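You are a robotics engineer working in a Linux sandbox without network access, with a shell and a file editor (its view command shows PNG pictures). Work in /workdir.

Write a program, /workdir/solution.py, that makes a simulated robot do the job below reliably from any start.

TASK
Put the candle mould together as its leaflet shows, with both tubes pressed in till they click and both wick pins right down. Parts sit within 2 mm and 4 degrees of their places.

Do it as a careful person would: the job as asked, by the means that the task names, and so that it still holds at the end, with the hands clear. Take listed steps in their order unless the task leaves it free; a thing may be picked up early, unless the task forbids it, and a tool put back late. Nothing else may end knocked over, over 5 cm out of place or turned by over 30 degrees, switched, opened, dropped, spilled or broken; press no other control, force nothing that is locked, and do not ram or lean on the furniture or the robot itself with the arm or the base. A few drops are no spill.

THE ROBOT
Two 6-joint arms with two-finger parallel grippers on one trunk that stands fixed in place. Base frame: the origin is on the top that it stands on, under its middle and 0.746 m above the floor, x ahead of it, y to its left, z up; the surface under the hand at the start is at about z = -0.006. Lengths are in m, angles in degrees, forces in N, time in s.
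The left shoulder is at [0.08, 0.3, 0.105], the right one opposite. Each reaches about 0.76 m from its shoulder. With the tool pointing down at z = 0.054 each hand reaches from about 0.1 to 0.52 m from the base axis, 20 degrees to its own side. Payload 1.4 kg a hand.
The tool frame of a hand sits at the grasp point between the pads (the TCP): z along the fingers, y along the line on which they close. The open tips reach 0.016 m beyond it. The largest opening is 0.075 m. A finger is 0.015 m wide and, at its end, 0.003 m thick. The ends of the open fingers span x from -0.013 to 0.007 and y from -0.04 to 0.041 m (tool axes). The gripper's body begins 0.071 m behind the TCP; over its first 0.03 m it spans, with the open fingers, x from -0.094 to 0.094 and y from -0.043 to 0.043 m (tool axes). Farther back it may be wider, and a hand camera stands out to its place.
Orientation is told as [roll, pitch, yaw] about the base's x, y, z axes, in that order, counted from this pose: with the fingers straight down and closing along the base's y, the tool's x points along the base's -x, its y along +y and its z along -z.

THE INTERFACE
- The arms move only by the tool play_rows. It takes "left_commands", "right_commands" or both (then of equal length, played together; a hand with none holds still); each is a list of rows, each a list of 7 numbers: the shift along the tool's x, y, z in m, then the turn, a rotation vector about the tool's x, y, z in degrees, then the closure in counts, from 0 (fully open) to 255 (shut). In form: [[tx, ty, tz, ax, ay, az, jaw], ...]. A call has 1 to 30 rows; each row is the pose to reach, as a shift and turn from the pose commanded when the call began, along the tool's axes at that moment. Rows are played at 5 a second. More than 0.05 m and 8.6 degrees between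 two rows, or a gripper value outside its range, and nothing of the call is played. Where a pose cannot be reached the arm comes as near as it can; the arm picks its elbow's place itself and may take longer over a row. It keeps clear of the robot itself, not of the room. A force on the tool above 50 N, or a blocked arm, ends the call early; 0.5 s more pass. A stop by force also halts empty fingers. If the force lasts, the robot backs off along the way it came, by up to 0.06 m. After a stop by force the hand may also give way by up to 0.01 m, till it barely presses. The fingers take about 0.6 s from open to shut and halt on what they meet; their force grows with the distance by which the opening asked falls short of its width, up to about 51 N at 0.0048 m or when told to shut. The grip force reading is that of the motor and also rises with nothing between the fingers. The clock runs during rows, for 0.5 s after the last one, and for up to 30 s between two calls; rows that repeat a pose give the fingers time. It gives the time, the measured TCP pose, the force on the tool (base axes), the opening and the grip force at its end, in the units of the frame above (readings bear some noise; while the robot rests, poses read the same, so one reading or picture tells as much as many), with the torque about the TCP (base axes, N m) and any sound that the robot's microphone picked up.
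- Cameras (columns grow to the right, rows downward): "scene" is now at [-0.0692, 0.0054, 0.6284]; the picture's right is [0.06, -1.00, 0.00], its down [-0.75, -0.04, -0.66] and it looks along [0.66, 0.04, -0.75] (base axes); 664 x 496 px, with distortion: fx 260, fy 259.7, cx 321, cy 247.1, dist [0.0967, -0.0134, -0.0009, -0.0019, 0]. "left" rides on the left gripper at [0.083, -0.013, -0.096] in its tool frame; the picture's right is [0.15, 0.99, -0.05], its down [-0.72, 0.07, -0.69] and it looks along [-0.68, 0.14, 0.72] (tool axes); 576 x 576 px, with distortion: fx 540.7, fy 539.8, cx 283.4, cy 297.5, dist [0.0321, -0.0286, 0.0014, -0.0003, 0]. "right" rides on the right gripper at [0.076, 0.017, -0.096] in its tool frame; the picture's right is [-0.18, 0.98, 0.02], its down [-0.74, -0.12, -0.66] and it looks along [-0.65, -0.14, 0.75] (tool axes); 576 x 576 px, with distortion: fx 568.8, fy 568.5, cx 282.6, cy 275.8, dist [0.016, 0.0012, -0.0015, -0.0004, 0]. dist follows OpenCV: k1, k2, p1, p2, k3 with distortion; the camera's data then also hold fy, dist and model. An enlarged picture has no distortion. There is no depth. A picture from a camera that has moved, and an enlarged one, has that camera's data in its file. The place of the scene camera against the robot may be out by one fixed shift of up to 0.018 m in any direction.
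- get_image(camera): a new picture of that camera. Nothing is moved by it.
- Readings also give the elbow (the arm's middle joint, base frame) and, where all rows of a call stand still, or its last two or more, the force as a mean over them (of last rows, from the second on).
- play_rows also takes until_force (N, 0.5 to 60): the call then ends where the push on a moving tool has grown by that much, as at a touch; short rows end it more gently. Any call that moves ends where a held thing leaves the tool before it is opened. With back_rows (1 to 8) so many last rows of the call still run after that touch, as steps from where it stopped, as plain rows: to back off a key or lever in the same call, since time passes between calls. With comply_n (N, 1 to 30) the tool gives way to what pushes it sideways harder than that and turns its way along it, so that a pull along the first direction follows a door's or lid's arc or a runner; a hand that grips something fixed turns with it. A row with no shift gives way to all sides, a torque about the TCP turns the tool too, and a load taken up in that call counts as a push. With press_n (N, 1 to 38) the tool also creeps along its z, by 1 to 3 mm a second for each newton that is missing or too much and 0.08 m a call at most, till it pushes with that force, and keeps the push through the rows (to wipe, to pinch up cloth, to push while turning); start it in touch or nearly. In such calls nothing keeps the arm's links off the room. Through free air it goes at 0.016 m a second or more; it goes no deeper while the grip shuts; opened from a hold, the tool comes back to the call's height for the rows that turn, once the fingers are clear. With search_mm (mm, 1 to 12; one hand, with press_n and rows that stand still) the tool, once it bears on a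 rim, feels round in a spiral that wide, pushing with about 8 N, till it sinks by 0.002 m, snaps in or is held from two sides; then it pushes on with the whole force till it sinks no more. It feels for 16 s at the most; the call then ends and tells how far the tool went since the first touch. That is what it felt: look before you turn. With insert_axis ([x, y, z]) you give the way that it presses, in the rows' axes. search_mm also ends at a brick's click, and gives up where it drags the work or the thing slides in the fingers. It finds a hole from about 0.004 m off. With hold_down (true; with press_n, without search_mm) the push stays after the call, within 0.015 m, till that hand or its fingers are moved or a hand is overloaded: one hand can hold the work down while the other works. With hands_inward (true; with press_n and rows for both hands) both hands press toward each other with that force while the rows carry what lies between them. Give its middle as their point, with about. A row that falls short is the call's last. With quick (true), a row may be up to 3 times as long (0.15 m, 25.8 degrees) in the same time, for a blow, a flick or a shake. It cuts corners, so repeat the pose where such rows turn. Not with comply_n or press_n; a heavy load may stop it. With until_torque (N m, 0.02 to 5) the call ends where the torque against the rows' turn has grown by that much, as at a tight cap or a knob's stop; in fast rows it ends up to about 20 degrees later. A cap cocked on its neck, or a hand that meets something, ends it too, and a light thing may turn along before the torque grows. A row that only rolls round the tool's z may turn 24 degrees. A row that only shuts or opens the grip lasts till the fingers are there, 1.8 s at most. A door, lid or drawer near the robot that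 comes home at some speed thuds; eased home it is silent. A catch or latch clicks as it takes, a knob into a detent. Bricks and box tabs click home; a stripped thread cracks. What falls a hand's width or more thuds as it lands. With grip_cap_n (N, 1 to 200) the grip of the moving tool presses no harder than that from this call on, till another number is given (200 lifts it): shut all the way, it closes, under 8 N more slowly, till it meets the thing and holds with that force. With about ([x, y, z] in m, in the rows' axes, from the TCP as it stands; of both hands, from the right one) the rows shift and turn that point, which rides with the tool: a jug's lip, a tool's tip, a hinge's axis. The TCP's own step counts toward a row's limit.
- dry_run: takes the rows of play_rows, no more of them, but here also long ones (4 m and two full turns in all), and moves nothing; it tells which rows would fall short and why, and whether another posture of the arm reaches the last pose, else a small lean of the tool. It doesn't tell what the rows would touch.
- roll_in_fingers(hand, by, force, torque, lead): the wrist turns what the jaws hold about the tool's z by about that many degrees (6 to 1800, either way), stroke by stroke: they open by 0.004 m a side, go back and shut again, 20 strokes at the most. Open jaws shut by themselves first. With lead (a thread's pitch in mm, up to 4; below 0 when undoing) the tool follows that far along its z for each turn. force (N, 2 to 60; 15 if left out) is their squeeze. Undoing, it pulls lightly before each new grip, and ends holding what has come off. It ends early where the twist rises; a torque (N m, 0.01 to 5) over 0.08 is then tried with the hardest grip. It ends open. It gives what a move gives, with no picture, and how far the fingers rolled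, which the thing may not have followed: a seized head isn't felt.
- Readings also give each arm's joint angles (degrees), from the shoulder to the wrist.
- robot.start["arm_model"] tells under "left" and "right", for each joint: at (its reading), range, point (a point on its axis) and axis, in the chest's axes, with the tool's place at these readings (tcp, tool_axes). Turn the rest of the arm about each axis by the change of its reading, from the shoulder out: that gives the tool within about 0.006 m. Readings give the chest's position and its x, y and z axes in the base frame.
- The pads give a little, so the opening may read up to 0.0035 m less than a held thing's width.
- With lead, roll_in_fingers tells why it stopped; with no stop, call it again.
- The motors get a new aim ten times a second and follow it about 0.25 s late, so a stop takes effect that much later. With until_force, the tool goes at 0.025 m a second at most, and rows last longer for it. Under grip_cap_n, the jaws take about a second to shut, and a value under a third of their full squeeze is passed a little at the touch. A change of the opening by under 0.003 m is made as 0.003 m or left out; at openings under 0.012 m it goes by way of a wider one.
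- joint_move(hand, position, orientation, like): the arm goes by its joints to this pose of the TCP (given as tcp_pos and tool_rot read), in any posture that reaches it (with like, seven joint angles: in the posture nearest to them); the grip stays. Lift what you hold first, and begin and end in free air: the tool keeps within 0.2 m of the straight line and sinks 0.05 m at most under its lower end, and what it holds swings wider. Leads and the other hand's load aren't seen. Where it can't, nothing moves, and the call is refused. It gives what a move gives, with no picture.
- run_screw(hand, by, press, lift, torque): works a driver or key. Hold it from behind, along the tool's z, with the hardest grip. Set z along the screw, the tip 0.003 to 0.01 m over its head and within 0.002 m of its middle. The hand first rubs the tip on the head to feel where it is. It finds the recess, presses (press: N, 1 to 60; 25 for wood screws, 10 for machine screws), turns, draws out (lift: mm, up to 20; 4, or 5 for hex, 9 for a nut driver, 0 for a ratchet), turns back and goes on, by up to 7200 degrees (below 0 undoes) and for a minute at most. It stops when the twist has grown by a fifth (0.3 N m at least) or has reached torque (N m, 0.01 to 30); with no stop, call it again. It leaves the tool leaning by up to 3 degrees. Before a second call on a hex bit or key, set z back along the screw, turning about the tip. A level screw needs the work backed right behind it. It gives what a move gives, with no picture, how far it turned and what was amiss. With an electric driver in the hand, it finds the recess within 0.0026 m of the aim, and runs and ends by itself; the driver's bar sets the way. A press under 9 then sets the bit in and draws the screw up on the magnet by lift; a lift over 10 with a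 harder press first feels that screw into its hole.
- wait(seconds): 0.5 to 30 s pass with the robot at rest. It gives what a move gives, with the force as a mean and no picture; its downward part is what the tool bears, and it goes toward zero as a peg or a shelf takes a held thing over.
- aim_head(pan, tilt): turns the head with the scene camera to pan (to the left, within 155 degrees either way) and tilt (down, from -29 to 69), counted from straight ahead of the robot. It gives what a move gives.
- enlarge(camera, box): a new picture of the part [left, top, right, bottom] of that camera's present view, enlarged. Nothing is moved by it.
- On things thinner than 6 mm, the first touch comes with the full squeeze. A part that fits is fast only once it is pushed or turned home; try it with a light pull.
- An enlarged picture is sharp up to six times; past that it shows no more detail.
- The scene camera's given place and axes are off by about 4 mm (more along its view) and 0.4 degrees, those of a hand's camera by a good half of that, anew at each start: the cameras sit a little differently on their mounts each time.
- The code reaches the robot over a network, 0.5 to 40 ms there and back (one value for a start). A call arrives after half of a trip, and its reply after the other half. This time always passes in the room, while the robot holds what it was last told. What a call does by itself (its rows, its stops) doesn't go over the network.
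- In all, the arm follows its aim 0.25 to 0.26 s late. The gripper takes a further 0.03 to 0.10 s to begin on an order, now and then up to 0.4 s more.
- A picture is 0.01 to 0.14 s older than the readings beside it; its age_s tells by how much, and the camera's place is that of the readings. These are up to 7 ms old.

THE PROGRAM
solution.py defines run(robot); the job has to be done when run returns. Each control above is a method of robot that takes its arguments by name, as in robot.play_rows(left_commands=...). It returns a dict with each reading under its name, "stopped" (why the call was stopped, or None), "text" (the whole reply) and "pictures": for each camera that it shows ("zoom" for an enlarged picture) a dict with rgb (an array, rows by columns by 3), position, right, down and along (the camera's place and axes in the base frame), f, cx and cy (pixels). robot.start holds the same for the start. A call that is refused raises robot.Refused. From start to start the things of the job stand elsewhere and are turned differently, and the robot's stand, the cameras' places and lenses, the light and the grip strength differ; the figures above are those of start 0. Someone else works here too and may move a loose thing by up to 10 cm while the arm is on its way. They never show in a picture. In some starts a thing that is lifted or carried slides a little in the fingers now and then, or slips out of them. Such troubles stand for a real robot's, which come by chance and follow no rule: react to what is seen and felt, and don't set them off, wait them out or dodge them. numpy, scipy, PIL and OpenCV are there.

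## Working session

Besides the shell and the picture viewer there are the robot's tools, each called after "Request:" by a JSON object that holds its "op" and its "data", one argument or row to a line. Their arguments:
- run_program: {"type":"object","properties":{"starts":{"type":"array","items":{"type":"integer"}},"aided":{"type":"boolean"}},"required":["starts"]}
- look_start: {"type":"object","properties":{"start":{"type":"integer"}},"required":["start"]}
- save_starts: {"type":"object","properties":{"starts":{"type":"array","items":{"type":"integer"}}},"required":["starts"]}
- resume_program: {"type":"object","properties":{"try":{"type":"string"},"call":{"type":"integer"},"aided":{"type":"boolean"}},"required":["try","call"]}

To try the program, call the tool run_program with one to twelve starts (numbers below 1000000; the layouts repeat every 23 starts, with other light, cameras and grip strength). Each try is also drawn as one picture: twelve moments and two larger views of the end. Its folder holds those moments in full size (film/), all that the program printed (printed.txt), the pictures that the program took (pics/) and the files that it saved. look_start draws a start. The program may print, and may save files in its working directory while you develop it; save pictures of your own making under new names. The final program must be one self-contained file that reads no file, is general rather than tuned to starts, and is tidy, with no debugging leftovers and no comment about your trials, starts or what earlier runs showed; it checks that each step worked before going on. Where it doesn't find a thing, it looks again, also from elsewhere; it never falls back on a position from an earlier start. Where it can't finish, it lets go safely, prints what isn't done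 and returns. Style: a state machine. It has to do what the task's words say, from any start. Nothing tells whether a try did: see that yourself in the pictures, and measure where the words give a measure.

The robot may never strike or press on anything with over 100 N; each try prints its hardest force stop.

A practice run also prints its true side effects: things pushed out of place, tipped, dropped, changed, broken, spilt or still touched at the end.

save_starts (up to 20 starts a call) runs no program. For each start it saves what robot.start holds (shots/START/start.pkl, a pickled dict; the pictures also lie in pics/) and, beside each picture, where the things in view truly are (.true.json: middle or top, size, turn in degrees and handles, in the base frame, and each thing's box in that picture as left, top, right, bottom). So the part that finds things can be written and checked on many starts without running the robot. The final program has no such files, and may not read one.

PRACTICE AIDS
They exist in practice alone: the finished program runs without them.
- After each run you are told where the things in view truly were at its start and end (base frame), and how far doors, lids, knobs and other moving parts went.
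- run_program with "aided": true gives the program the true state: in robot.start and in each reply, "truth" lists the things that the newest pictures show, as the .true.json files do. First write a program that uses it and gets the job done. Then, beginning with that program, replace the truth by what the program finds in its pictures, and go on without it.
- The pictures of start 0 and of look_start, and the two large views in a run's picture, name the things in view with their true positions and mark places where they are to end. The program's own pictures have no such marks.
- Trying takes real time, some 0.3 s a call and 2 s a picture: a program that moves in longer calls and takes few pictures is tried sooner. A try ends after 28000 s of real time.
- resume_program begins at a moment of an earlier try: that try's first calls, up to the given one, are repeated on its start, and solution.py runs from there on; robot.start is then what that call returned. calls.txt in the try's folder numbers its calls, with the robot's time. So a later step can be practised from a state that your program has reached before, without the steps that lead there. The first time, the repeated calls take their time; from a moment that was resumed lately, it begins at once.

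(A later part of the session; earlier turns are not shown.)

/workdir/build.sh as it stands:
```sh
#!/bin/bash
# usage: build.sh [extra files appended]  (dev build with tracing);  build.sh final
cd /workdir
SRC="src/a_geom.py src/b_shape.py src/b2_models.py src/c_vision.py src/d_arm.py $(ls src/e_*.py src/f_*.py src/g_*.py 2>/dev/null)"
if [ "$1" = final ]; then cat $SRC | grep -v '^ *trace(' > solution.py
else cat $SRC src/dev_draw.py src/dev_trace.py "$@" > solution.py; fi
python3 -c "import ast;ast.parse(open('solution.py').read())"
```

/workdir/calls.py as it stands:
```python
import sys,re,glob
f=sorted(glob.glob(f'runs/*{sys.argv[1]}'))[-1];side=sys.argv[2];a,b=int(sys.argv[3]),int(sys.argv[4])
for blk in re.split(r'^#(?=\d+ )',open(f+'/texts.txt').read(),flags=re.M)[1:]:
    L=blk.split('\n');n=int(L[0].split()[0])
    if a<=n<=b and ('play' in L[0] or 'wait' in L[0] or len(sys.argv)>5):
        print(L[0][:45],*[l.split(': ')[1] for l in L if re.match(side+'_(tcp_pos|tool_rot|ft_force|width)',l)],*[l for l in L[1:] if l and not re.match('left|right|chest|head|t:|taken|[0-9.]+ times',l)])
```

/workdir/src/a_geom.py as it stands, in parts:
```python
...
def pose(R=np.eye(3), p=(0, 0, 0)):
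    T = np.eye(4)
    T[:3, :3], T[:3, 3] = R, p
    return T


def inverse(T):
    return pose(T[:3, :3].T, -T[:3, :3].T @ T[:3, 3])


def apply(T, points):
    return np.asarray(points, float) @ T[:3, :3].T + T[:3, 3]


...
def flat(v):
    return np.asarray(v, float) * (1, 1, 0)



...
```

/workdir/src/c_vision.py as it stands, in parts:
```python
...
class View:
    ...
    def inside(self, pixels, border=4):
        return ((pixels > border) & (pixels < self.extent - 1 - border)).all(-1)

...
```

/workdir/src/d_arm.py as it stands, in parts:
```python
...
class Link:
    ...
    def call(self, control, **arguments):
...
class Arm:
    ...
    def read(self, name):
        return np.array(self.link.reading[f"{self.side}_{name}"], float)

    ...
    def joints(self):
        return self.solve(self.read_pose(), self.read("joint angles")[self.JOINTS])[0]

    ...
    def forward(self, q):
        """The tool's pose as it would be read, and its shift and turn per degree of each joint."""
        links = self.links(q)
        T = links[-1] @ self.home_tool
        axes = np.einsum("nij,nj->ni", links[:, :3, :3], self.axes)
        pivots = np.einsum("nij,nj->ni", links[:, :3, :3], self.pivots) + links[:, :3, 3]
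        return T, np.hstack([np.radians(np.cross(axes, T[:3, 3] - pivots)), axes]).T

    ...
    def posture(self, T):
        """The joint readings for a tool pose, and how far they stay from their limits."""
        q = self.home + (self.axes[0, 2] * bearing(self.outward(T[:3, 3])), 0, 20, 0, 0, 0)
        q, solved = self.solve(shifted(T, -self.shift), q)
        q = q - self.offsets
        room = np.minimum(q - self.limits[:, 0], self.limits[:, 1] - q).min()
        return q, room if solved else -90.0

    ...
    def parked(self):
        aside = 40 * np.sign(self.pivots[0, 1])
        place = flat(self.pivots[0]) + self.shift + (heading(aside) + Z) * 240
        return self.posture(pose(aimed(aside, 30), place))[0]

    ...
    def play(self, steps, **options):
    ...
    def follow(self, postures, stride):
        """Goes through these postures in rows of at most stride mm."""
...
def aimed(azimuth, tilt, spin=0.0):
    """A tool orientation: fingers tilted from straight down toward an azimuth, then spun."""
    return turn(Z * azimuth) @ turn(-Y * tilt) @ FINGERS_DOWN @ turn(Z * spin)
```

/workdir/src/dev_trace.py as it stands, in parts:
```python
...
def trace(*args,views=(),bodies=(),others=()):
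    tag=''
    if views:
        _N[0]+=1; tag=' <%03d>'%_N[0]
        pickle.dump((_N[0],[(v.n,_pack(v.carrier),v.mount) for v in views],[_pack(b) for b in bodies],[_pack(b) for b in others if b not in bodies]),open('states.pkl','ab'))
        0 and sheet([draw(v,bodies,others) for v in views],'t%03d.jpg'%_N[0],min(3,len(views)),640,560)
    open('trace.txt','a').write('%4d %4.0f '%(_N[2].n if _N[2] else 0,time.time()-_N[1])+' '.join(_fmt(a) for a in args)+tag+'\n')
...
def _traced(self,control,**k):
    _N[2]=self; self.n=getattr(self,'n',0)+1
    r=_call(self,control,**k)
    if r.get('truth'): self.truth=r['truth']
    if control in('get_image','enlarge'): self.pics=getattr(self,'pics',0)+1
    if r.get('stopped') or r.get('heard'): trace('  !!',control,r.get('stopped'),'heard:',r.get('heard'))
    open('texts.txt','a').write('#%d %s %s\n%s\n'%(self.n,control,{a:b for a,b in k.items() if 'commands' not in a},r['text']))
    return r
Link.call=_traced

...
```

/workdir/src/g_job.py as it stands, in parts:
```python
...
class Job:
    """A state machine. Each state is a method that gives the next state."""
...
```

View /workdir/runs/014_start3/film.png

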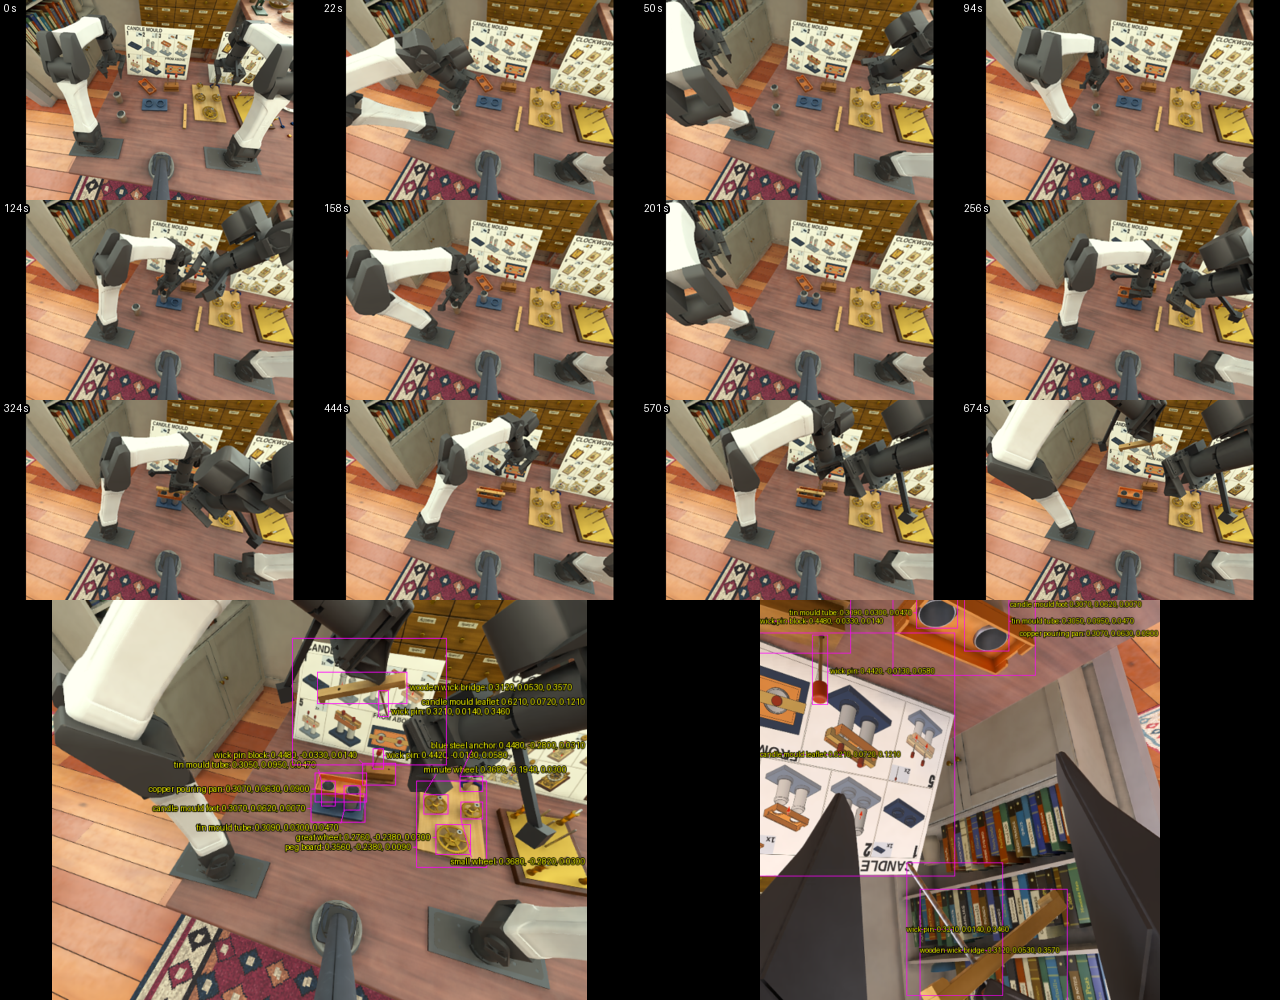

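```bash
cd /workdir && awk '$1>=205 && $1<=365' runs/014_start0/trace.txt | grep -v confirm | cut -c1-170
```

```text
 207  288 track pan 0.82 [0.83 0.8  0.84] [350 391 484] mould [0.79 0.76 0.71] <068>
 207  288    misfit pan [0.21 0.04] aside 0.31 rise 0.00 [ 0.21  0.21 -0.18] [-0.6  0.1 -0.7]
 207  288 RESULT pan 0.31 0.00 0.35
 207  288 == survey
 207  288 travel right 1 0.00 [52.19 161.15] [-39.39 -19.62  95.65  77.53  90.92   0.72]
 208  291 travel left 1 0.00 [21.37 108.40] [-40.2  -19.12  95.25  75.5   88.43   1.16]
 214  297 == choose
 214  297 chosen bridge left 4.69 8.00 [0 0 96.50] 6
 214  297 == approach
 214  298 travel left 3 0.00 [107.77 13.01] [45.12 48.4  51.28 76.92 94.66 52.16]
 216  301 == grasp
 217  302 sight 0.93 [-15.71  -6.98   0.27   0.08   0.29  -0.73] <074>
 220  305 sight 0.36 [-2.96  0.88 -5.08  1.92  0.33 -0.42] <075>
 220  305 SETBACK the left hand doesn't see the bridge
 220  305 == recover
 224  308 == survey
 224  309 travel left 3 0.00 [20.86 108.40] [-40.2  -19.12  95.25  75.5   88.43   1.16]
 233  318 == choose
 233  318 chosen bridge left 4.64 8.00 [0 0 96.50] 6
 233  318 == approach
 233  318 travel left 3 0.00 [110.53 16.73] [51.57 43.48 59.89 73.89 95.14 57.98]
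 235  322 == grasp
 236  323 sight 0.87 [-3.   -1.17  1.02  0.98  0.77 -0.48] <082>
 239  326 sight 0.85 [ 1.27  0.73 -1.08 -0.75 -0.41  0.12] <083>
 239  326    off [-0.79  1.55  2.83] [ 0.45 -0.3   0.25]
 241  327 sight 0.86 [ 0.33  0.34  0.05 -0.34 -0.11 -0.02] <084>
 241  327    off [-1.42  1.   -0.92] [ 1.1  -0.58  0.21]
 242  329    gripped 14.80 15.00 50.8
 242  329 == lift
 244  332 sight 0.88 [ 0.13 -2.43 -0.28  0.29 -0.06 -0.02] <085>
 244  332 == carry
 244  333 travel right 1 0.00 [99.83 -31.38] [  22.06   -7.54   87.53   80.36   62.61 -107.16]
 246  345 travel left 1 3.61 [-24.04 13.85] [ 44.33  15.49  84.88  74.96  84.11 -38.42]
 247  352 == align
 250  356 track bridge 0.90 [0.9] [226] mould [0.56 0.32 0.35] <086>
 250  356    misfit bridge [ 4.11 -3.22] aside 5.38 rise 27.98 [ 0.53 -1.19  0.38] [ 0.5 -0.7 -0.8]
 254  362 track bridge 0.90 [0.9] [226] mould [0.59 0.29 0.34] <087>
 254  362    misfit bridge [-1.87  2.47] aside 3.17 rise 17.26 [0.83 0.63 0.27] [ 1.1 -1.3 -0.3]
 258  367 track bridge 0.90 [0.9] [225] mould [0.59 0.29 0.34] <088>
 258  367    misfit bridge [-1.49  2.  ] aside 2.56 rise 17.26 [0.65 0.59 0.21] [-0.1  1.1 -0.8]
 262  372 track bridge 0.89 [0.89] [226] mould [0.59 0.25 0.34] <089>
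 262  372    misfit bridge [-0.43 -0.02] aside 0.50 rise 16.76 [ 0.44  0.69 -0.13] [-1.5  0.8 -1.5]
 262  372 == enter
 262  372    misfit bridge [-0.43 -0.02] aside 0.50 rise 16.76 [ 0.44  0.69 -0.13] [-1.5  0.8 -1.5]
 266  379 track bridge 0.92 [0.92] [225] mould [0.57 0.27 0.39] <090>
 266  379    misfit bridge [ 1.07 -1.4 ] aside 1.80 rise 0.96 [ 2.1   2.45 -0.04] [-0.6  1.5  0.1]
 266  379 == centre
 269  384 track bridge 0.92 [0.92] [224] mould [0.57 0.28 0.39] <091>
 269  384    misfit bridge [ 1.17 -1.38] aside 1.85 rise 0.84 [ 2.11  2.45 -0.02] [-0.6  1.5  0.1]
 273  389 track bridge 0.92 [0.92] [226] mould [0.58 0.29 0.39] <092>
 273  389    misfit bridge [ 1.38 -1.2 ] aside 1.88 rise 0.82 [ 2.05  2.4  -0.06] [ 0.7 -0.7  1. ]
 277  394 track bridge 0.92 [0.92] [220] mould [0.57 0.26 0.41] <093>
 277  394    misfit bridge [0.04 0.12] aside 0.15 rise -0.81 [ 2.29  2.79 -0.07] [ 1.  -1.2  0.5]
 277  394 == release
 280  397 == inspect
 283  401 track bridge 0.91 [0.91] [210] mould [0.54 0.29 0.33] <094>
 283  401    misfit bridge [0.31 0.05] aside 0.90 rise -6.57 [ 0.36  0.04 -1.06] [-0.5  0.6  0.1]
 283  401 RESULT bridge 0.90 -6.57 1.12
 283  401 == survey
 283  401 travel right 1 0.00 [50.66 179.47] [-39.39 -19.62  95.65  77.53  90.92   0.72]
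 285  405 travel left 1 0.00 [19.04 108.40] [-40.2  -19.12  95.25  75.5   88.43   1.16]
 292  413 == choose
 292  419 chosen pin left 5.57 26.00 [34.00 0 14.50] 230
 292  419 == approach
 292  419 travel left 1 0.00 [108.23 29.44] [ 30.98  18.81  77.5   57.98  80.64 -10.4 ]
 293  423 == grasp
 294  424 sight 0.81 [ 0.04  2.03 -1.23  0.68 -0.45  0.01] <100>
 297  427 sight 0.85 [-1.13 -0.38 -0.4  -0.06  0.17  0.06] <101>
 297  427    off [5.12 0.44 1.92] [-0.18  0.55 -0.39]
 299  429 sight 0.80 [-0.31  1.14  0.23  0.14  0.23  0.04] <102>
 299  429    off [ 0.81  0.85 -1.33] [-0.17  0.12 -0.25]
 300  430    gripped 13.00 13.69 50.9
 300  430 == lift
 302  434 sight 0.80 [ 0.07 -0.73  0.13  0.02 -0.81 -0.47] <103>
 302  434 == carry
 302  435 travel right 1 0.00 [180.87 42.75] [ 40.42  -1.13  72.68  82.19  69.76 -61.47]
 303  442 travel left 3 0.00 [24.45 18.82] [ 33.13   3.87  78.31  83.16  68.49 -47.37]
 304  446 == align
 307  450 track pin 0.74 [0.74] [109] mould [0.62 0.42 0.37] <104>
 307  450    misfit pin [ 0.62 -2.01] aside 2.11 rise 117.86 [-0.59 -1.15 -0.  ] [-1.1  0.7 -0.8]
 311  454 track pin 0.74 [0.73 0.74] [109 136] mould [0.62 0.42 0.38] <105>
 311  454    misfit pin [-0.57 -1.54] aside 1.64 rise 98.25 [ 0.12  1.49 -0.  ] [-0.3  0.6 -1.1]
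 315  458 track pin 0.76 [0.76] [107] mould [0.61 0.41 0.37] <106>
 315  458    misfit pin [-3.1  -0.47] aside 3.14 rise 96.27 [ 0.22 -0.19  0.  ] [ 2.1 -1.3  0.1]
 319  462 track pin 0.72 [0.72] [112] mould [0.61 0.39 0.37] <107>
 319  462    misfit pin [-2.92 -0.44] aside 2.95 rise 96.31 [ 0.28 -0.54 -0.  ] [-1.1 -0.1 -1.2]
 323  466 track pin 0.75 [0.75] [134] mould [0.62 0.4  0.36] <108>
 323  466    misfit pin [-2.17 -0.34] aside 2.20 rise 96.25 [ 0.33 -1.67 -0.  ] [-0.4  0.  -0.2]
 327  470 track pin 0.73 [0.73] [134] mould [0.62 0.38 0.37] <109>
 327  470    misfit pin [1.97 0.88] aside 2.16 rise 98.87 [ 0.28 -0.62 -0.  ] [ 0.6  0.  -0.2]
 331  474 track pin 0.44 [0.77 0.15] [133 149] mould [0.61 0.43 0.39] <110>
 331  474    misfit pin [3.84 1.13] aside 4.00 rise 100.11 [ 0.79 -2.67  0.  ] [-0.4 -0.9 -0.5]
 335  478 track pin 0.70 [0.7] [143] mould [0.62 0.39 0.37] <111>
 335  478    misfit pin [-1.64 -0.77] aside 1.81 rise 97.39 [ 0.19 -0.36  0.  ] [-1.6  0.2 -1.7]
 339  481 track pin 0.69 [0.69] [143] mould [0.62 0.39 0.37] <112>
 339  481    misfit pin [-1.46 -0.64] aside 1.60 rise 98.62 [-0.04  0.26  0.  ] [-1.5  0.6 -1.4]
 343  485 track pin 0.68 [0.68] [148] mould [0.61 0.4  0.37] <113>
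 343  485    misfit pin [-1.02  0.69] aside 1.23 rise 98.19 [0.03 0.86 0.  ] [-1.6 -0.4 -2.4]
 347  489 track pin 0.65 [0.65] [158] mould [0.61 0.41 0.38] <114>
 347  489    misfit pin [-1.03  0.14] aside 1.04 rise 97.98 [-0.02  1.28  0.  ] [-0.2  0.2 -1. ]
 351  493 track pin 0.49 [0.59 0.36] [175 135] mould [0.62 0.43 0.38] <115>
 351  493    misfit pin [5.22 0.04] aside 5.22 rise 100.57 [ 0.5  -2.89  0.  ] [ 2.2 -0.7  0.6]
 355  497 track pin 0.54 [0.54] [182] mould [0.61 0.39 0.37] <116>
 355  497    misfit pin [-1.04 -0.38] aside 1.11 rise 97.65 [ 0.   -0.58  0.  ] [-1.5  0.4 -1. ]
 355  497 == enter
 355  497    misfit pin [-1.04 -0.38] aside 1.11 rise 97.65 [ 0.   -0.58  0.  ] [-1.5  0.4 -1. ]
 359  504 track pin 0.57 [0.57] [183] mould [0.61 0.4  0.37] <117>
 359  504    misfit pin [-2.85 -0.77] aside 2.96 rise 96.19 [ 0.3   0.19 -0.  ] [-1.3  0.7  3.1]
 363  511 track pin 0.56 [0.56] [186] mould [0.62 0.39 0.38] <118>
 363  511    misfit pin [-4.45 -1.1 ] aside 4.58 rise 93.77 [ 0.37  1.66 -0.  ] [-1.9  1.7  6.8]
 363  511 SETBACK the pin doesn't enter its seat
 363  511 == recover
```

```bash
cd /workdir && awk '$1>=205 && $1<=295' runs/014_start0/trace.txt | grep confirm | cut -c1-170; python3 dev.py 014_start0 69 76 86 74 75
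```

```text
 210  295 confirm foot 0.83 [298.71  69.57   0.09] <069>
 211  295 confirm block 0.71 [397.41  77.87  -0.05] <070>
 212  296 confirm bridge 0.91 [362.63 -45.47  -0.  ] <071>
 213  297 confirm pin 0.83 [382.35  98.52   5.03] <072>
 214  297 confirm pin 0.86 [407.7   57.07   5.48] <073>
 227  313 confirm foot 0.83 [298.7   69.58   0.1 ] <076>
 228  314 confirm block 0.72 [397.4   77.88  -0.05] <077>
 229  315 confirm bridge 0.24 [359.04 -48.62  -0.  ] <078>
 230  315 confirm pin 0.82 [381.56  98.44   4.91] <079>
 231  316 confirm pin 0.87 [407.62  56.97   5.46] <080>
 233  318 confirm bridge 0.91 [312.6  -68.03  -0.  ] <081>
 287  409 confirm foot 0.62 [298.7   69.58   0.09] <095>
 288  410 confirm block 0.49 [398.32  78.25  -0.05] <096>
 289  410 confirm pin 0.68 [385.79  99.87   5.14] <097>
 290  411 confirm pin 0.70 [408.15  56.77   5.44] <098>
 292  413 confirm block 0.44 [372.55  72.74  -0.  ] <099>
```

View /workdir/v/a.jpg

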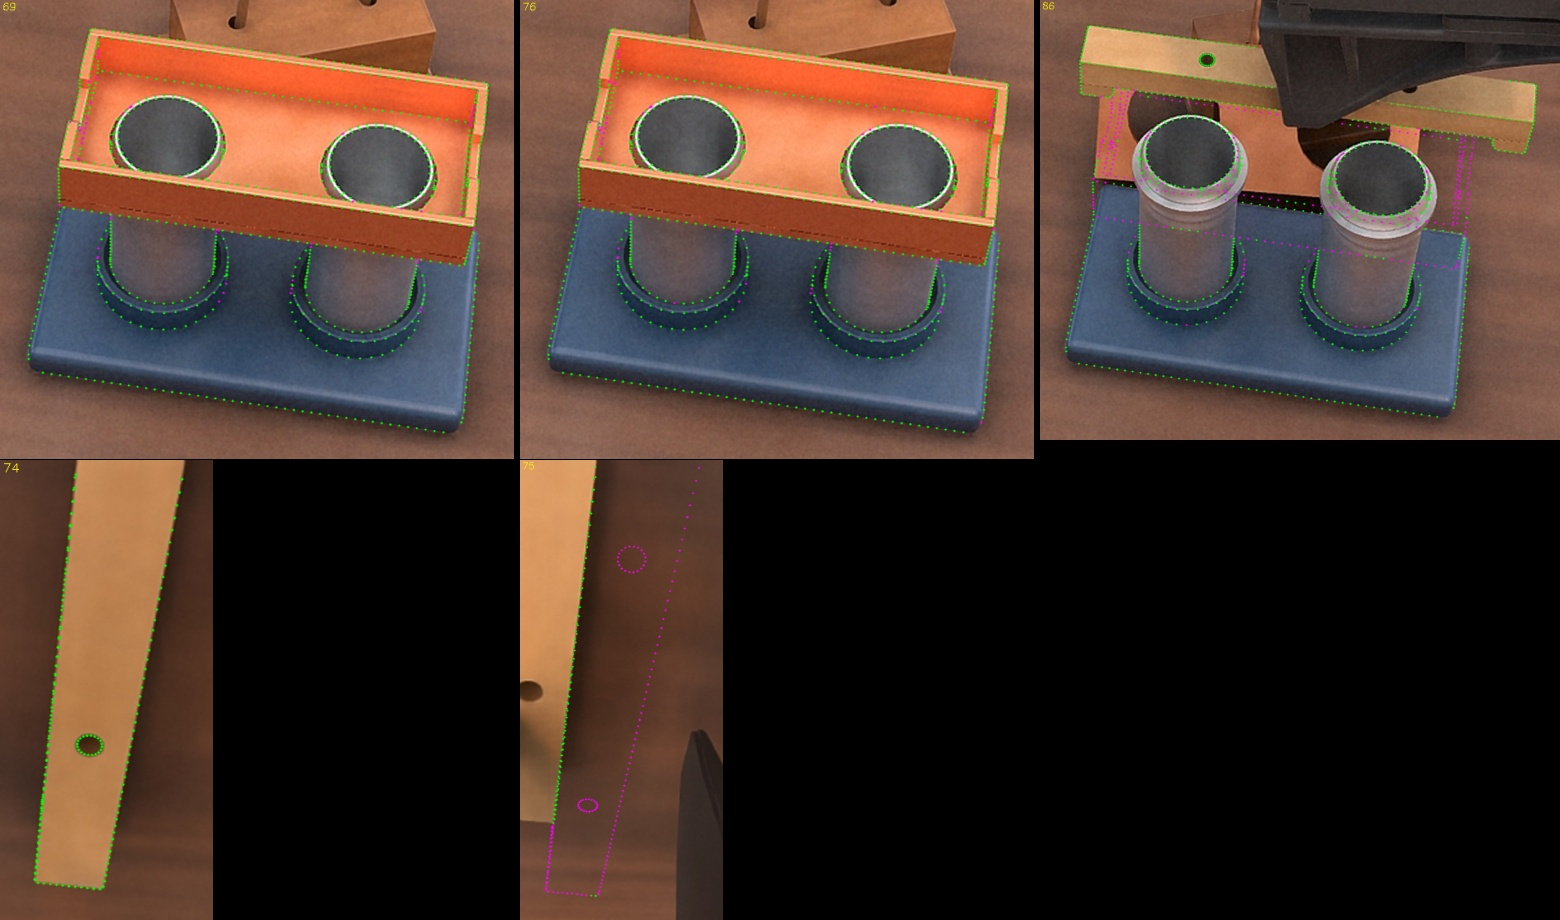

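```bash
cd /workdir; awk '$1>=310 && $1<=335' runs/014_start1/trace.txt | grep -v confirm | cut -c1-170; python3 calls.py 014_start1 right 312 320; echo; awk '$1>=308 && $1<=332' runs/014_start3/trace.txt | grep -v confirm | cut -c1-170;  python3 calls.py 014_start3 left 310 318; echo; awk '$1>=66 && $1<=82' runs/014_start2/trace.txt | grep -v confirm | cut -c1-170; python3 calls.py 014_start2 left 60 84
```

```text
 312  476 == choose
 312  480 chosen pin right 4.90 32.00 [-34.00 0 14.50] 92
 312  480 == approach
 312  480 travel right 1 0.00 [179.48 23.43] [47.14 36.03 49.83 52.94 95.35 15.  ]
 314  485 == grasp
 315  486 sight 0.78 [ 2.75 -3.44 -1.14 -1.   -0.29  0.04] <108>
 318  489 sight 0.78 [ 1.49  0.62  0.62 -0.03 -1.11  0.01] <109>
 318  489    off [ -6.13   1.69 -12.52] [ 0.25 -2.23 -0.36]
 318  489 SETBACK the right hand doesn't get to the pin
 318  489 == recover
 321  492 == survey
 321  493 travel right 3 0.00 [18.60 182.91] [-39.24 -19.7   94.74  70.56  91.15  -1.72]
 327  500 == choose
 327  504 chosen pin right 4.90 32.00 [-34.00 0 14.50] 92
 327  504 == approach
 327  504 travel right 1 0.00 [182.03 23.30] [47.13 36.12 49.55 53.22 95.25 15.04]
 329  510 == grasp
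 330  510 sight 0.77 [ 3.94 -3.98 -2.22 -1.15 -0.16  0.07] <114>
 333  514 sight 0.77 [ 2.    0.59  1.76  0.25 -1.05 -0.01] <115>
 333  514    off [ -4.73  -1.25 -12.3 ] [-0.27 -2.79 -0.18]
 333  514 SETBACK the right hand doesn't get to the pin
 333  514 == recover
313 play_rows {} [0.4525, 0.0576, 0.2032] [6.8, -41.3, 24.3] [-2.2, -2.9, -2.1] 0.0749
314 play_rows {} [0.4353, 0.09, 0.1945] [7.4, -41.3, 27.1] [-2.3, -3.9, -1.7] 0.0749
316 play_rows {} [0.4355, 0.0918, 0.1962] [7.5, -41.7, 27.2] [0.3, 0.1, 0.3] 0.0346
317 play_rows {} [0.4351, 0.0944, 0.1231] [3.1, -31.8, 29.9] [2.7, 2.5, 0.2] 0.0346
319 play_rows {} [0.4351, 0.0943, 0.1229] [3.1, -31.7, 29.9] [3.0, 2.5, 1.0] 0.0346
320 play_rows {} [0.4358, 0.096, 0.1764] [6.6, -40.8, 27.7] [0.3, 0.4, 0.7] 0.0346

 311  511 == choose
 311  517 chosen pin left 5.08 26.00 [-34.00 0 14.50] 253
 311  517 == approach
 311  517 travel left 1 0.00 [161.97 27.56] [41.1  38.06 49.85 58.38 85.27 -3.88]
 312  523 == grasp
 313  524 sight 0.84 [ 4.72  0.99 -1.32  1.36 -1.01 -0.06] <103>
 316  527 sight 0.83 [-1.01  0.81  3.34 -0.6  -0.69  0.05] <104>
 316  527    off [ -3.84  -0.08 -13.23] [-0.44 -2.01 -0.37]
 316  527 SETBACK the left hand doesn't get to the pin
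 316  527 == recover
 319  530 == survey
 319  530 travel left 3 0.00 [29.48 161.22] [-39.92 -19.08  95.77  72.59  90.18  -1.93]
 325  537 == choose
 325  543 chosen pin left 5.08 26.00 [-34.00 0 14.50] 252
 325  543 == approach
 325  543 travel left 1 0.00 [164.27 27.43] [41.05 38.41 49.21 58.9  85.11 -3.87]
 326  549 == grasp
 327  550 sight 0.86 [ 5.75  1.45 -1.19  1.61 -0.95 -0.09] <109>
 330  553 sight 0.82 [-1.79  0.99  3.17 -0.64 -0.75  0.05] <110>
 330  553    off [ -2.78  -1.65 -15.06] [-0.37 -2.24 -0.09]
 330  553 SETBACK the left hand doesn't get to the pin
 330  553 == recover
312 play_rows {} [0.453, -0.048, 0.1657] [-1.8, -34.3, -44.7] [-2.3, 2.5, -2.1] 0.0745
314 play_rows {} [0.4537, -0.0486, 0.1652] [-1.8, -34.5, -44.7] [1.2, 0.7, -0.1] 0.0345
315 play_rows {} [0.4477, -0.0526, 0.0991] [-1.0, -24.6, -46.8] [2.5, -1.4, 1.2] 0.0345
317 play_rows {} [0.4476, -0.0526, 0.099] [-1.0, -24.6, -46.8] [1.9, -2.4, 0.1] 0.0345
318 play_rows {} [0.4463, -0.0524, 0.1439] [-0.1, -32.9, -47.3] [1.5, -0.5, 1.1] 0.0345

  69  118 track tube 0.63 [0.56 0.74 0.6 ] [122 125 125] mould [0.88 0.86 0.77] <024>
  69  118    misfit tube [-0.3  -0.14] aside 0.33 rise 4.17 [1.14 0.5  0.  ] [-0.7  0.4 -1.2]
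  69  118 == press
  69  118    misfit tube [-0.3  -0.14] aside 0.33 rise 4.17 [1.14 0.5  0.  ] [-0.7  0.4 -1.2]
  73  125 track tube 0.71 [0.73 0.73 0.66] [142 116 120] mould [0.87 0.8  0.78] <025>
  73  125    misfit tube [-0.52 -0.25] aside 0.57 rise 0.92 [-0.38 -1.64  0.  ] [ 1.3  0.9 19.9]
  74  130   !! play_rows None heard: snap
  77  134 track tube 0.21 [0.27 0.13 0.27] [100 113 80] mould [0.88 0.83 0.78] <026>
  80  139 track tube 0.22 [0.43 0.18 0.06] [109 125 111] mould [0.88 0.83 0.78] <027>
  80  139 SETBACK the tube isn't seen at the mould
  80  139 == recover
62 play_rows {} [0.2226, 0.048, 0.0989] [-0.2, -0.2, -28.3] [0.2, 1.0, -1.3] 0.0409
66 play_rows {} [0.2219, 0.0472, 0.0877] [0.6, 1.6, -28.5] [-0.7, 0.4, -1.2] 0.0409
70 play_rows {'press_n': 24, 'insert_axis': [ [0.2194, 0.0482, 0.081] [-0.3, 0.7, -28.7] [1.3, 0.9, 19.9] 0.0403
74 play_rows {'press_n': 24, 'insert_axis': [ [0.2203, 0.0488, 0.0494] [-0.2, 1.7, -28.7] [1.9, 5.1, 15.2] 0.0364 heard: snap
81 play_rows {} [0.2209, 0.0505, 0.051] [-0.3, 1.7, -28.6] [1.1, -1.5, 4.2] 0.0364
82 play_rows {} [0.2211, 0.0498, 0.0513] [-0.4, 1.6, -28.5] [0.7, 0.0, 0.8] 0.0364
83 play_rows {} [0.2252, 0.0434, 0.0587] [-1.0, 0.6, -28.4] [0.5, 1.1, -13.0] 0.0364
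```

```bash
cd /workdir && awk '$1>=384 && $1<=458' runs/014_start3/trace.txt | grep -v 'confirm' | cut -c1-130 | awk '/track/{printf "%s ",$0;next}{print}' | sed 's/ \+/ /g; s/ mould//; s/ [0-9]* [0-9]* misfit pin//' ; python3 calls.py 014_start3 left 415 462; head -c 600 runs/014_start3/calls.txt
```

```text
 384 648 sight 0.87 [ 5.65 1.36 -1.19 1.82 -1.25 -0.09] <133>
 387 652 sight 0.81 [-1.3 1.72 2.41 -0.42 -0.38 0.03] <134>
 387 652 off [-2.14 0.48 -9.38] [-0.39 -1.6 -0.13]
 389 653 sight 0.80 [ 0.6 -0.03 0.07 -0.11 -0.16 -0. ] <135>
 389 653 off [2.69 0.72 0.2 ] [-0.4 -0.79 -0.23]
 391 654 sight 0.81 [ 0.64 0.69 -0.23 -0.14 -0.17 0.01] <136>
 391 654 off [-0.38 0.9 0.85] [-0.33 -1.3 -0.03]
 392 655 gripped 13.20 13.93 49.7
 392 655 == lift
 394 660 sight 0.84 [ 2.9 -4.16 2.25 -2.33 -2.83 0.14] <137>
 394 660 == carry
 394 661 travel right 1 0.00 [88.25 58.61] [ 54.59 -11.98 74.96 82.4 90.21 2.13]
 395 665 travel left 3 0.00 [33.77 12.93] [ 46.35 18.39 59.08 82.71 80.65 -25.89]
 396 668 == align
 399 673 track pin 0.67 [0.69 0.74 0.55] [133 157 126] [0.72 0.74 0.65] <138> [ 4.47 -0.09] aside 4.47 rise 100.39 [1.03 1.35 0. ] [ 1.7 -1.1 2. ]
 403 677 track pin 0.73 [0.67 0.82 0.66] [131 159 126] [0.83 0.81 0.81] <139> [-4.62 2.79] aside 5.40 rise 100.41 [ 0.73 0.77 -0. ] [ 1.3 -0.7 0.9]
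 407 682 track pin 0.75 [0.68 0.84 0.69] [133 159 126] [0.82 0.81 0.81] <140> [-1.87 0.44] aside 1.92 rise 100.89 [ 0.27 0.26 -0. ] [ 0. 0.3 -0.8]
 411 686 track pin 0.73 [0.68 0.84 0.67] [133 157 125] [0.83 0.8 0.81] <141> [-0.71 -1.25] aside 1.44 rise 101.59 [0.09 0.2 0. ] [ 0.6 -0.4 0.4]
 415 691 track pin 0.75 [0.68 0.83 0.71] [129 157 125] [0.83 0.8 0.81] <142> [-0.37 -1.57] aside 1.62 rise 99.48 [ 0.27 0.35 -0. ] [-0.5 -0.1 -1. ]
 419 695 track pin 0.74 [0.69 0.83 0.68] [131 158 126] [0.83 0.8 0.81] <143> [-0.12 -1.86] aside 1.87 rise 98.96 [0.28 0.38 0. ] [0.3 0.4 0.2]
 423 699 track pin 0.72 [0.66 0.82 0.68] [132 156 125] [0.82 0.79 0.81] <144> [ 0.13 -0.29] aside 0.32 rise 97.69 [0.48 0.55 0. ] [-1.3 0.6 -1.8]
 423 699 == enter
 [ 0.13 -0.29] aside 0.32 rise 97.69 [0.48 0.55 0. ] [-1.3 0.6 -1.8]
 427 707 track pin 0.72 [0.69 0.79 0.68] [129 155 119] [0.82 0.78 0.81] <145> [0.25 0.38] aside 0.45 rise 91.70 [1.3 1. 0. ] [-0.6 0.2 0.4]
 427 707 == press
 [0.25 0.38] aside 0.45 rise 91.70 [1.3 1. 0. ] [-0.6 0.2 0.4]
 431 719 track pin 0.66 [0.58 0.77 0.62] [90 114 79] [0.82 0.8 0.82] <146> [ 1.19 -0.25] aside 1.22 rise 62.10 [ 1.41 1.4 -0. ] [-0.2 -0.6 3.5]
 436 733 track pin 0.61 [0.51 0.73 0.48] [43 70 35] [0.82 0.82 0.82] <147> [ 1.04 -0.22] aside 1.07 rise 31.84 [ 0.23 0.27 -0. ] [ 1.4 -0.9 5.1]
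 441 748 track pin 0.50 [0.35 0.59 0. ] [8 31 2] [0.77 0.77 0.79] <148> [ 1.25 -0.6 ] aside 1.38 rise 4.40 [-0.33 -0.29 -0. ] [ 0.9 -0.5 5.2]
 445 763 track pin 0.55 [0.22 0.65 0. ] [4 29 1] [0.69 0.62 0.66] <149> [ 0.89 -0.31] aside 0.94 rise 4.19 [-1.5 -1.23 -0. ] [-1.4 2.5 15.6]
 449 778 track pin 0.55 [0.15 0.62 0. ] [2 31 1] [0.78 0.69 0.78] <150> [ 0.02 -0.03] aside 0.03 rise 4.18 [-2.71 -2.07 -0. ] [-2.2 4.6 20. ]
 453 792 track pin 0.48 [0. 0.53 0. ] [0 29 1] [0.79 0.81 0.8 ] <151> [ 0.54 -1.91] aside 1.99 rise 3.54 [-3.92 -2.44 0. ] [-4.9 6.4 27.9]
 457 805 track pin 0.56 [0. 0.61 0.08] [1 45 2] [0.75 0.79 0.76] <152> [-0.33 -0.95] aside 1.01 rise 5.23 [-4.99 -2.8 -0. ] [-6.8 11. 36.1]
 457 805 SETBACK the pin doesn't go home
 457 805 == recover
416 play_rows {} [0.3144, 0.0239, 0.2185] [1.0, -22.4, -73.6] [0.3, 0.4, 0.2] 0.013
420 play_rows {} [0.3152, 0.025, 0.2172] [0.9, -22.2, -73.4] [-1.3, 0.6, -1.8] 0.013
424 play_rows {} [0.3162, 0.0243, 0.2106] [0.5, -21.2, -73.1] [-0.6, 0.2, 0.4] 0.013
428 play_rows {'press_n': 15, 'insert_axis':  [0.316, 0.0239, 0.1814] [0.3, -21.0, -73.1] [-0.2, -0.6, 3.5] 0.013
432 play_rows {} [0.3144, 0.0256, 0.1803] [1.1, -22.6, -73.3] [-0.3, -2.3, 4.1] 0.013
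433 play_rows {'press_n': 15, 'insert_axis':  [0.3141, 0.0255, 0.1513] [1.1, -22.5, -73.4] [1.4, -0.9, 5.1] 0.013
437 play_rows {} [0.3134, 0.0254, 0.1504] [1.4, -23.0, -73.3] [1.6, -1.9, 4.0] 0.013
438 play_rows {'press_n': 15, 'insert_axis':  [0.3138, 0.0251, 0.1235] [1.5, -23.2, -73.3] [0.9, -0.5, 5.2] 0.013
442 play_rows {'press_n': 15, 'insert_axis':  [0.3132, 0.026, 0.1224] [2.1, -24.6, -73.4] [-1.4, 2.5, 15.6] 0.013
446 play_rows {'press_n': 22, 'insert_axis':  [0.3122, 0.0266, 0.1216] [2.6, -26.0, -73.5] [-2.2, 4.6, 20.0] 0.013
450 play_rows {'press_n': 29, 'insert_axis':  [0.3114, 0.0261, 0.1169] [2.6, -27.3, -73.4] [-4.9, 6.4, 27.9] 0.013
454 play_rows {'press_n': 36, 'insert_axis':  [0.3108, 0.026, 0.1149] [2.6, -28.4, -73.2] [-6.8, 11.0, 36.1] 0.013
458 play_rows {} [0.3106, 0.0261, 0.1234] [3.6, -31.0, -73.3] [-1.2, 1.9, 7.0] 0.013
459 play_rows {} [0.3108, 0.0264, 0.124] [3.6, -31.2, -73.3] [0.8, 0.0, 3.6] 0.013
460 play_rows {} [0.3096, 0.029, 0.1485] [3.3, -30.6, -73.2] [-0.3, -0.1, -1.5] 0.013
462 play_rows {} [0.3095, 0.0271, 0.1828] [3.7, -31.2, -73.6] [-1.3, 1.9, -0.5] 0.013
1 3.5 s play_rows
2 7.0 s play_rows
3 8.1 s aim_head
4 8.1 s get_image
5 8.2 s enlarge
6 11.7 s enlarge
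7 11.9 s enlarge
8 12.1 s enlarge
9 12.5 s enlarge
10 12.6 s enlarge
11 13.2 s enlarge
12 14.0 s enlarge
13 14.6 s enlarge
14 15.0 s enlarge
15 15.1 s enlarge
16 21.6 s play_rows
17 21.6 s get_image
18 27.7 s play_rows
19 27.7 s get_image
20 32.6 s play_rows
21 32.6 s get_image
22 36.9 s play_rows
23 36.9 s get_image
24 42.8 s play_rows
25 49.9 s play_rows
26 54.2 s play_rows
27 54.2 s get_image
28 61.6 s play_rows
29 62.5 s play_rows
30 62.5 s get_image
31 66.4 s play_rows
32 66.4 s get_ima
```

```bash
cd /workdir && grep -A26 -E '^#(314|317) ' runs/014_start1/texts.txt | grep -E '^#|right_joint|^[^lrch]' | cut -c1-200;  grep -A26 -E '^#(312|314|315) ' runs/014_start3/texts.txt | grep -E '^#|left_joint|^[^lrch]' | cut -c1-200
```

```text
#314 play_rows {}
t: 379.3
right_joint angles: [46.7, 36.3, 0.0, 47.9, 54.3, 95.6, 14.6]
#315 get_image {'camera': 'right'}
taken
#316 play_rows {}
t: 380.9
--
#317 play_rows {}
t: 385.1
right_joint angles: [47.1, 46.4, 0.0, 42.7, 59.4, 95.9, 14.6]
#318 get_image {'camera': 'right'}
taken
#319 play_rows {}
t: 386.4
#312 play_rows {}
t: 379.9
left_joint angles: [40.5, 39.3, 0.0, 46.1, 60.5, 85.8, -3.5]
#313 get_image {'camera': 'left'}
taken
#314 play_rows {}
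t: 381.4
left_joint angles: [40.5, 39.2, 0.0, 46.3, 60.1, 85.8, -3.5]
#315 play_rows {}
t: 385.6
left_joint angles: [41.7, 48.9, 0.0, 41.8, 64.9, 86.9, -4.6]
#316 get_image {'camera': 'left'}
taken
#317 play_rows {}
t: 386.9
```

```bash
cd /workdir && cat x_in.py; ls -d runs/*; grep -l "x_in\|inside" runs/*/solution.py | head -3; ls runs/013*/pics | tail -20; ls runs/013*
```

```text
def tau(a):
    J=a.forward(a.joints())[1];return np.degrees(J[:3]).T@a.read('ft_force')/1000+J[3:].T@a.read('torque')
def playq(a,d,n=4):
    q=a.joints();H=inverse(a.forward(q)[0]);a.play([H@a.forward(q+d*(i+1)/n)[0] for i in range(n)])
def relax(a):
    K=np.array([80,80,80,15,15,15.])
    for i in range(5):
        q,t=a.joints(),tau(a);d=np.degrees(t/K)*.5;playq(a,d);a.link.call('wait',seconds=.5)
        trace('relax',t,d,a.joints()-q,'K',(t-tau(a))/np.radians(d-a.joints()+q),a.read('ft_force'))
    for j in range(6):
        for s in(1,-1):
            q,t=a.joints(),tau(a);d=np.eye(6)[j]*s*(1 if j<3 else 3);playq(a,d)
            trace('probe',j,(a.joints()-q)[j],'K',((t-tau(a))/np.radians(d-a.joints()+q))[j])
def run(robot):
    j=Job(robot);s=j.prepare
    while s!=j.choose:s=s()
    a=j.arms[0];t=min(j.bench.of('tube'),key=lambda t:-t.T[0,3])
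    R=aimed(bearing(a.outward(t.T[:3,3])),-22);T=pose(R,t.point((0,0,81))+Z*140-R@a.mount[:3,3]);q,room=a.posture(T);trace('room',room)
    j.planner.travel(a,a.leaning(T),margin=10);v=a.view(t.point([(0,0,81)]),22);cv2.imwrite('inside.png',(255*(v.rgb[...,::-1]/255)**.5).astype(np.uint8))
    j.planner.park(a)
    while s!=j.release:s=s()
    relax(j.arm)
runs/003_start0
runs/004_start0
runs/005_start9
runs/006_start0
runs/006_start19
runs/006_start7
runs/006_start8
runs/007_start0
runs/008_start16
runs/008_start19
runs/008_start21
runs/008_start22
runs/009_start0
runs/010_start0
runs/011_start0
runs/012_start0
runs/013_start0
runs/014_start0
runs/014_start1
runs/014_start2
runs/014_start3
runs/008_start16/solution.py
runs/008_start19/solution.py
runs/008_start21/solution.py
082_zoom.json
082_zoom.png
085_zoom.json
085_zoom.png
086_zoom.json
086_zoom.png
087_zoom.json
087_zoom.png
089_zoom.json
089_zoom.png
090_zoom.json
090_zoom.png
091_zoom.json
091_zoom.png
094_zoom.json
094_zoom.png
095_zoom.json
095_zoom.png
096_zoom.json
096_zoom.png
calls.txt
film
film.png
inside.png
pics
printed.txt
solution.py
states.pkl
texts.txt
trace.txt
```

```bash
cd /workdir && python3 -c "
import cv2,numpy as np
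a=cv2.imread('runs/013_start0/inside.png');print(a.shape)
g=cv2.cvtColor(cv2.GaussianBlur(a,(0,0),2),cv2.COLOR_BGR2GRAY)
c=cv2.createCLAHE(8,(4,4)).apply(g)
cv2.imwrite('v/a.jpg',np.hstack([a,cv2.cvtColor(c,cv2.COLOR_GRAY2BGR)]))"
```

```text
(576, 576, 3)
```

View /workdir/v/a.jpg

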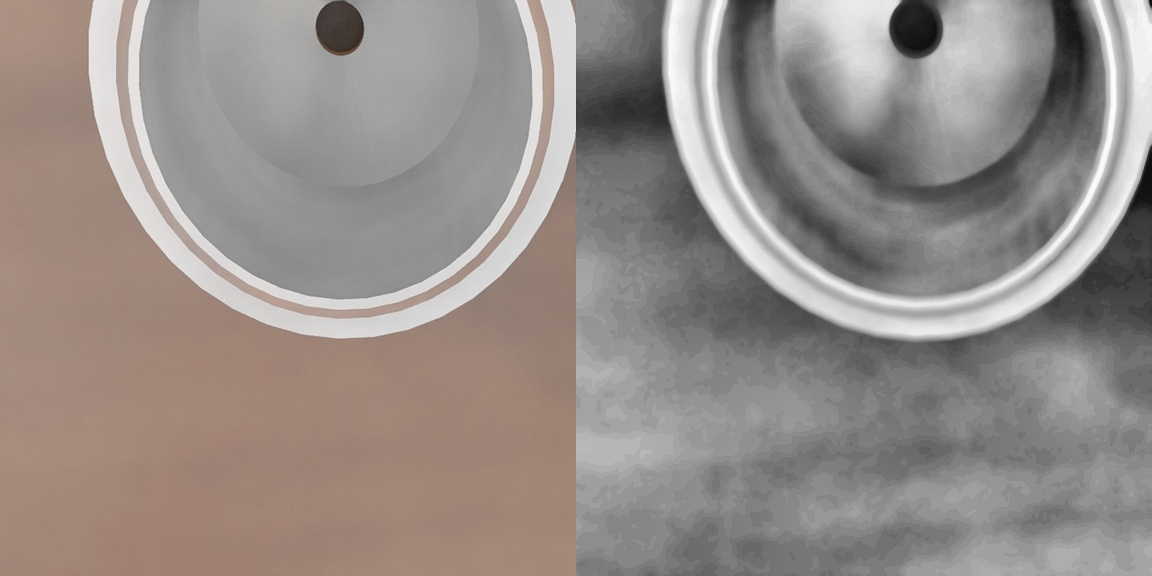

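```bash
cd /workdir && cat ed.py
python3 - <<'E'
s=open('src/dev_trace.py').read()
s=s.replace("    return r\nLink.call","    if control not in('get_image','enlarge'): pickle.dump((self.n,control,k,{a:b for a,b in r.items() if a not in('pictures','text','truth')}),open('log.pkl','ab'))\n    return r\nLink.call")
open('src/dev_trace.py','w').write(s)
E
cat > x_fric.py <<'E'
def playq(a,d,n=4,hold=0):
    q=a.joints();H=inverse(a.forward(q)[0]);R=[H@a.forward(q+d*(i+1)/n)[0] for i in range(n)];a.play(R+R[-1:]*hold)
def run(robot):
    j=Job(robot);a=j.arms[0];rng=np.random.default_rng(1)
    pickle.dump((0,'start',{},{k:v for k,v in robot.start.items() if k not in('pictures','text')}),open('log.pkl','ab'))
    for arm in j.arms:
        arm.play([np.eye(4)]*3)
        raised = pose(aimed(0, 30), flat(arm.pivots[0]) + (240, 0, 240))
        arm.follow([arm.posture(raised)[0], arm.parked()], 40)
    for p,az,tilt in(((290,70,190),-45,22),((400,0,200),-42,36),((260,250,170),-10,14)):
        q0,room=a.posture(pose(aimed(az,tilt),p));trace(q0,room)
        a.follow([q0],35);a.play([np.eye(4)]*3)
        for i in range(10):
            d=rng.normal(size=6)*(3,3,3,4,5,6);a.follow([q0+d],(4,8,20)[i%3])
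        for i in range(50):
            d=rng.normal(size=6)*(.5,.5,.5,1,1,1.5)*rng.choice((.4,1))*(rng.random(6)<.7)+0.05*(q0-a.joints())*(i%5==0)
            playq(a,d,(1,2,4)[i%3],2*(i%2))
            if i%10==9:a.link.call('wait',seconds=3)
E
./build.sh x_fric.py
```

```text
def sub(f,a,b,n=1):
    s=open('src/'+f).read()
    assert s.count(a)>=1,('missing',f,a)
    assert n==0 or s.count(a)==n,('count',s.count(a),f,a)
    open('src/'+f,'w').write(s.replace(a,b))
def between(f,a,b,new):
    s=open('src/'+f).read();i=s.index(a);j=s.index(b,i+1) if b else len(s)
    open('src/'+f,'w').write(s[:i]+new+s[j:])
```

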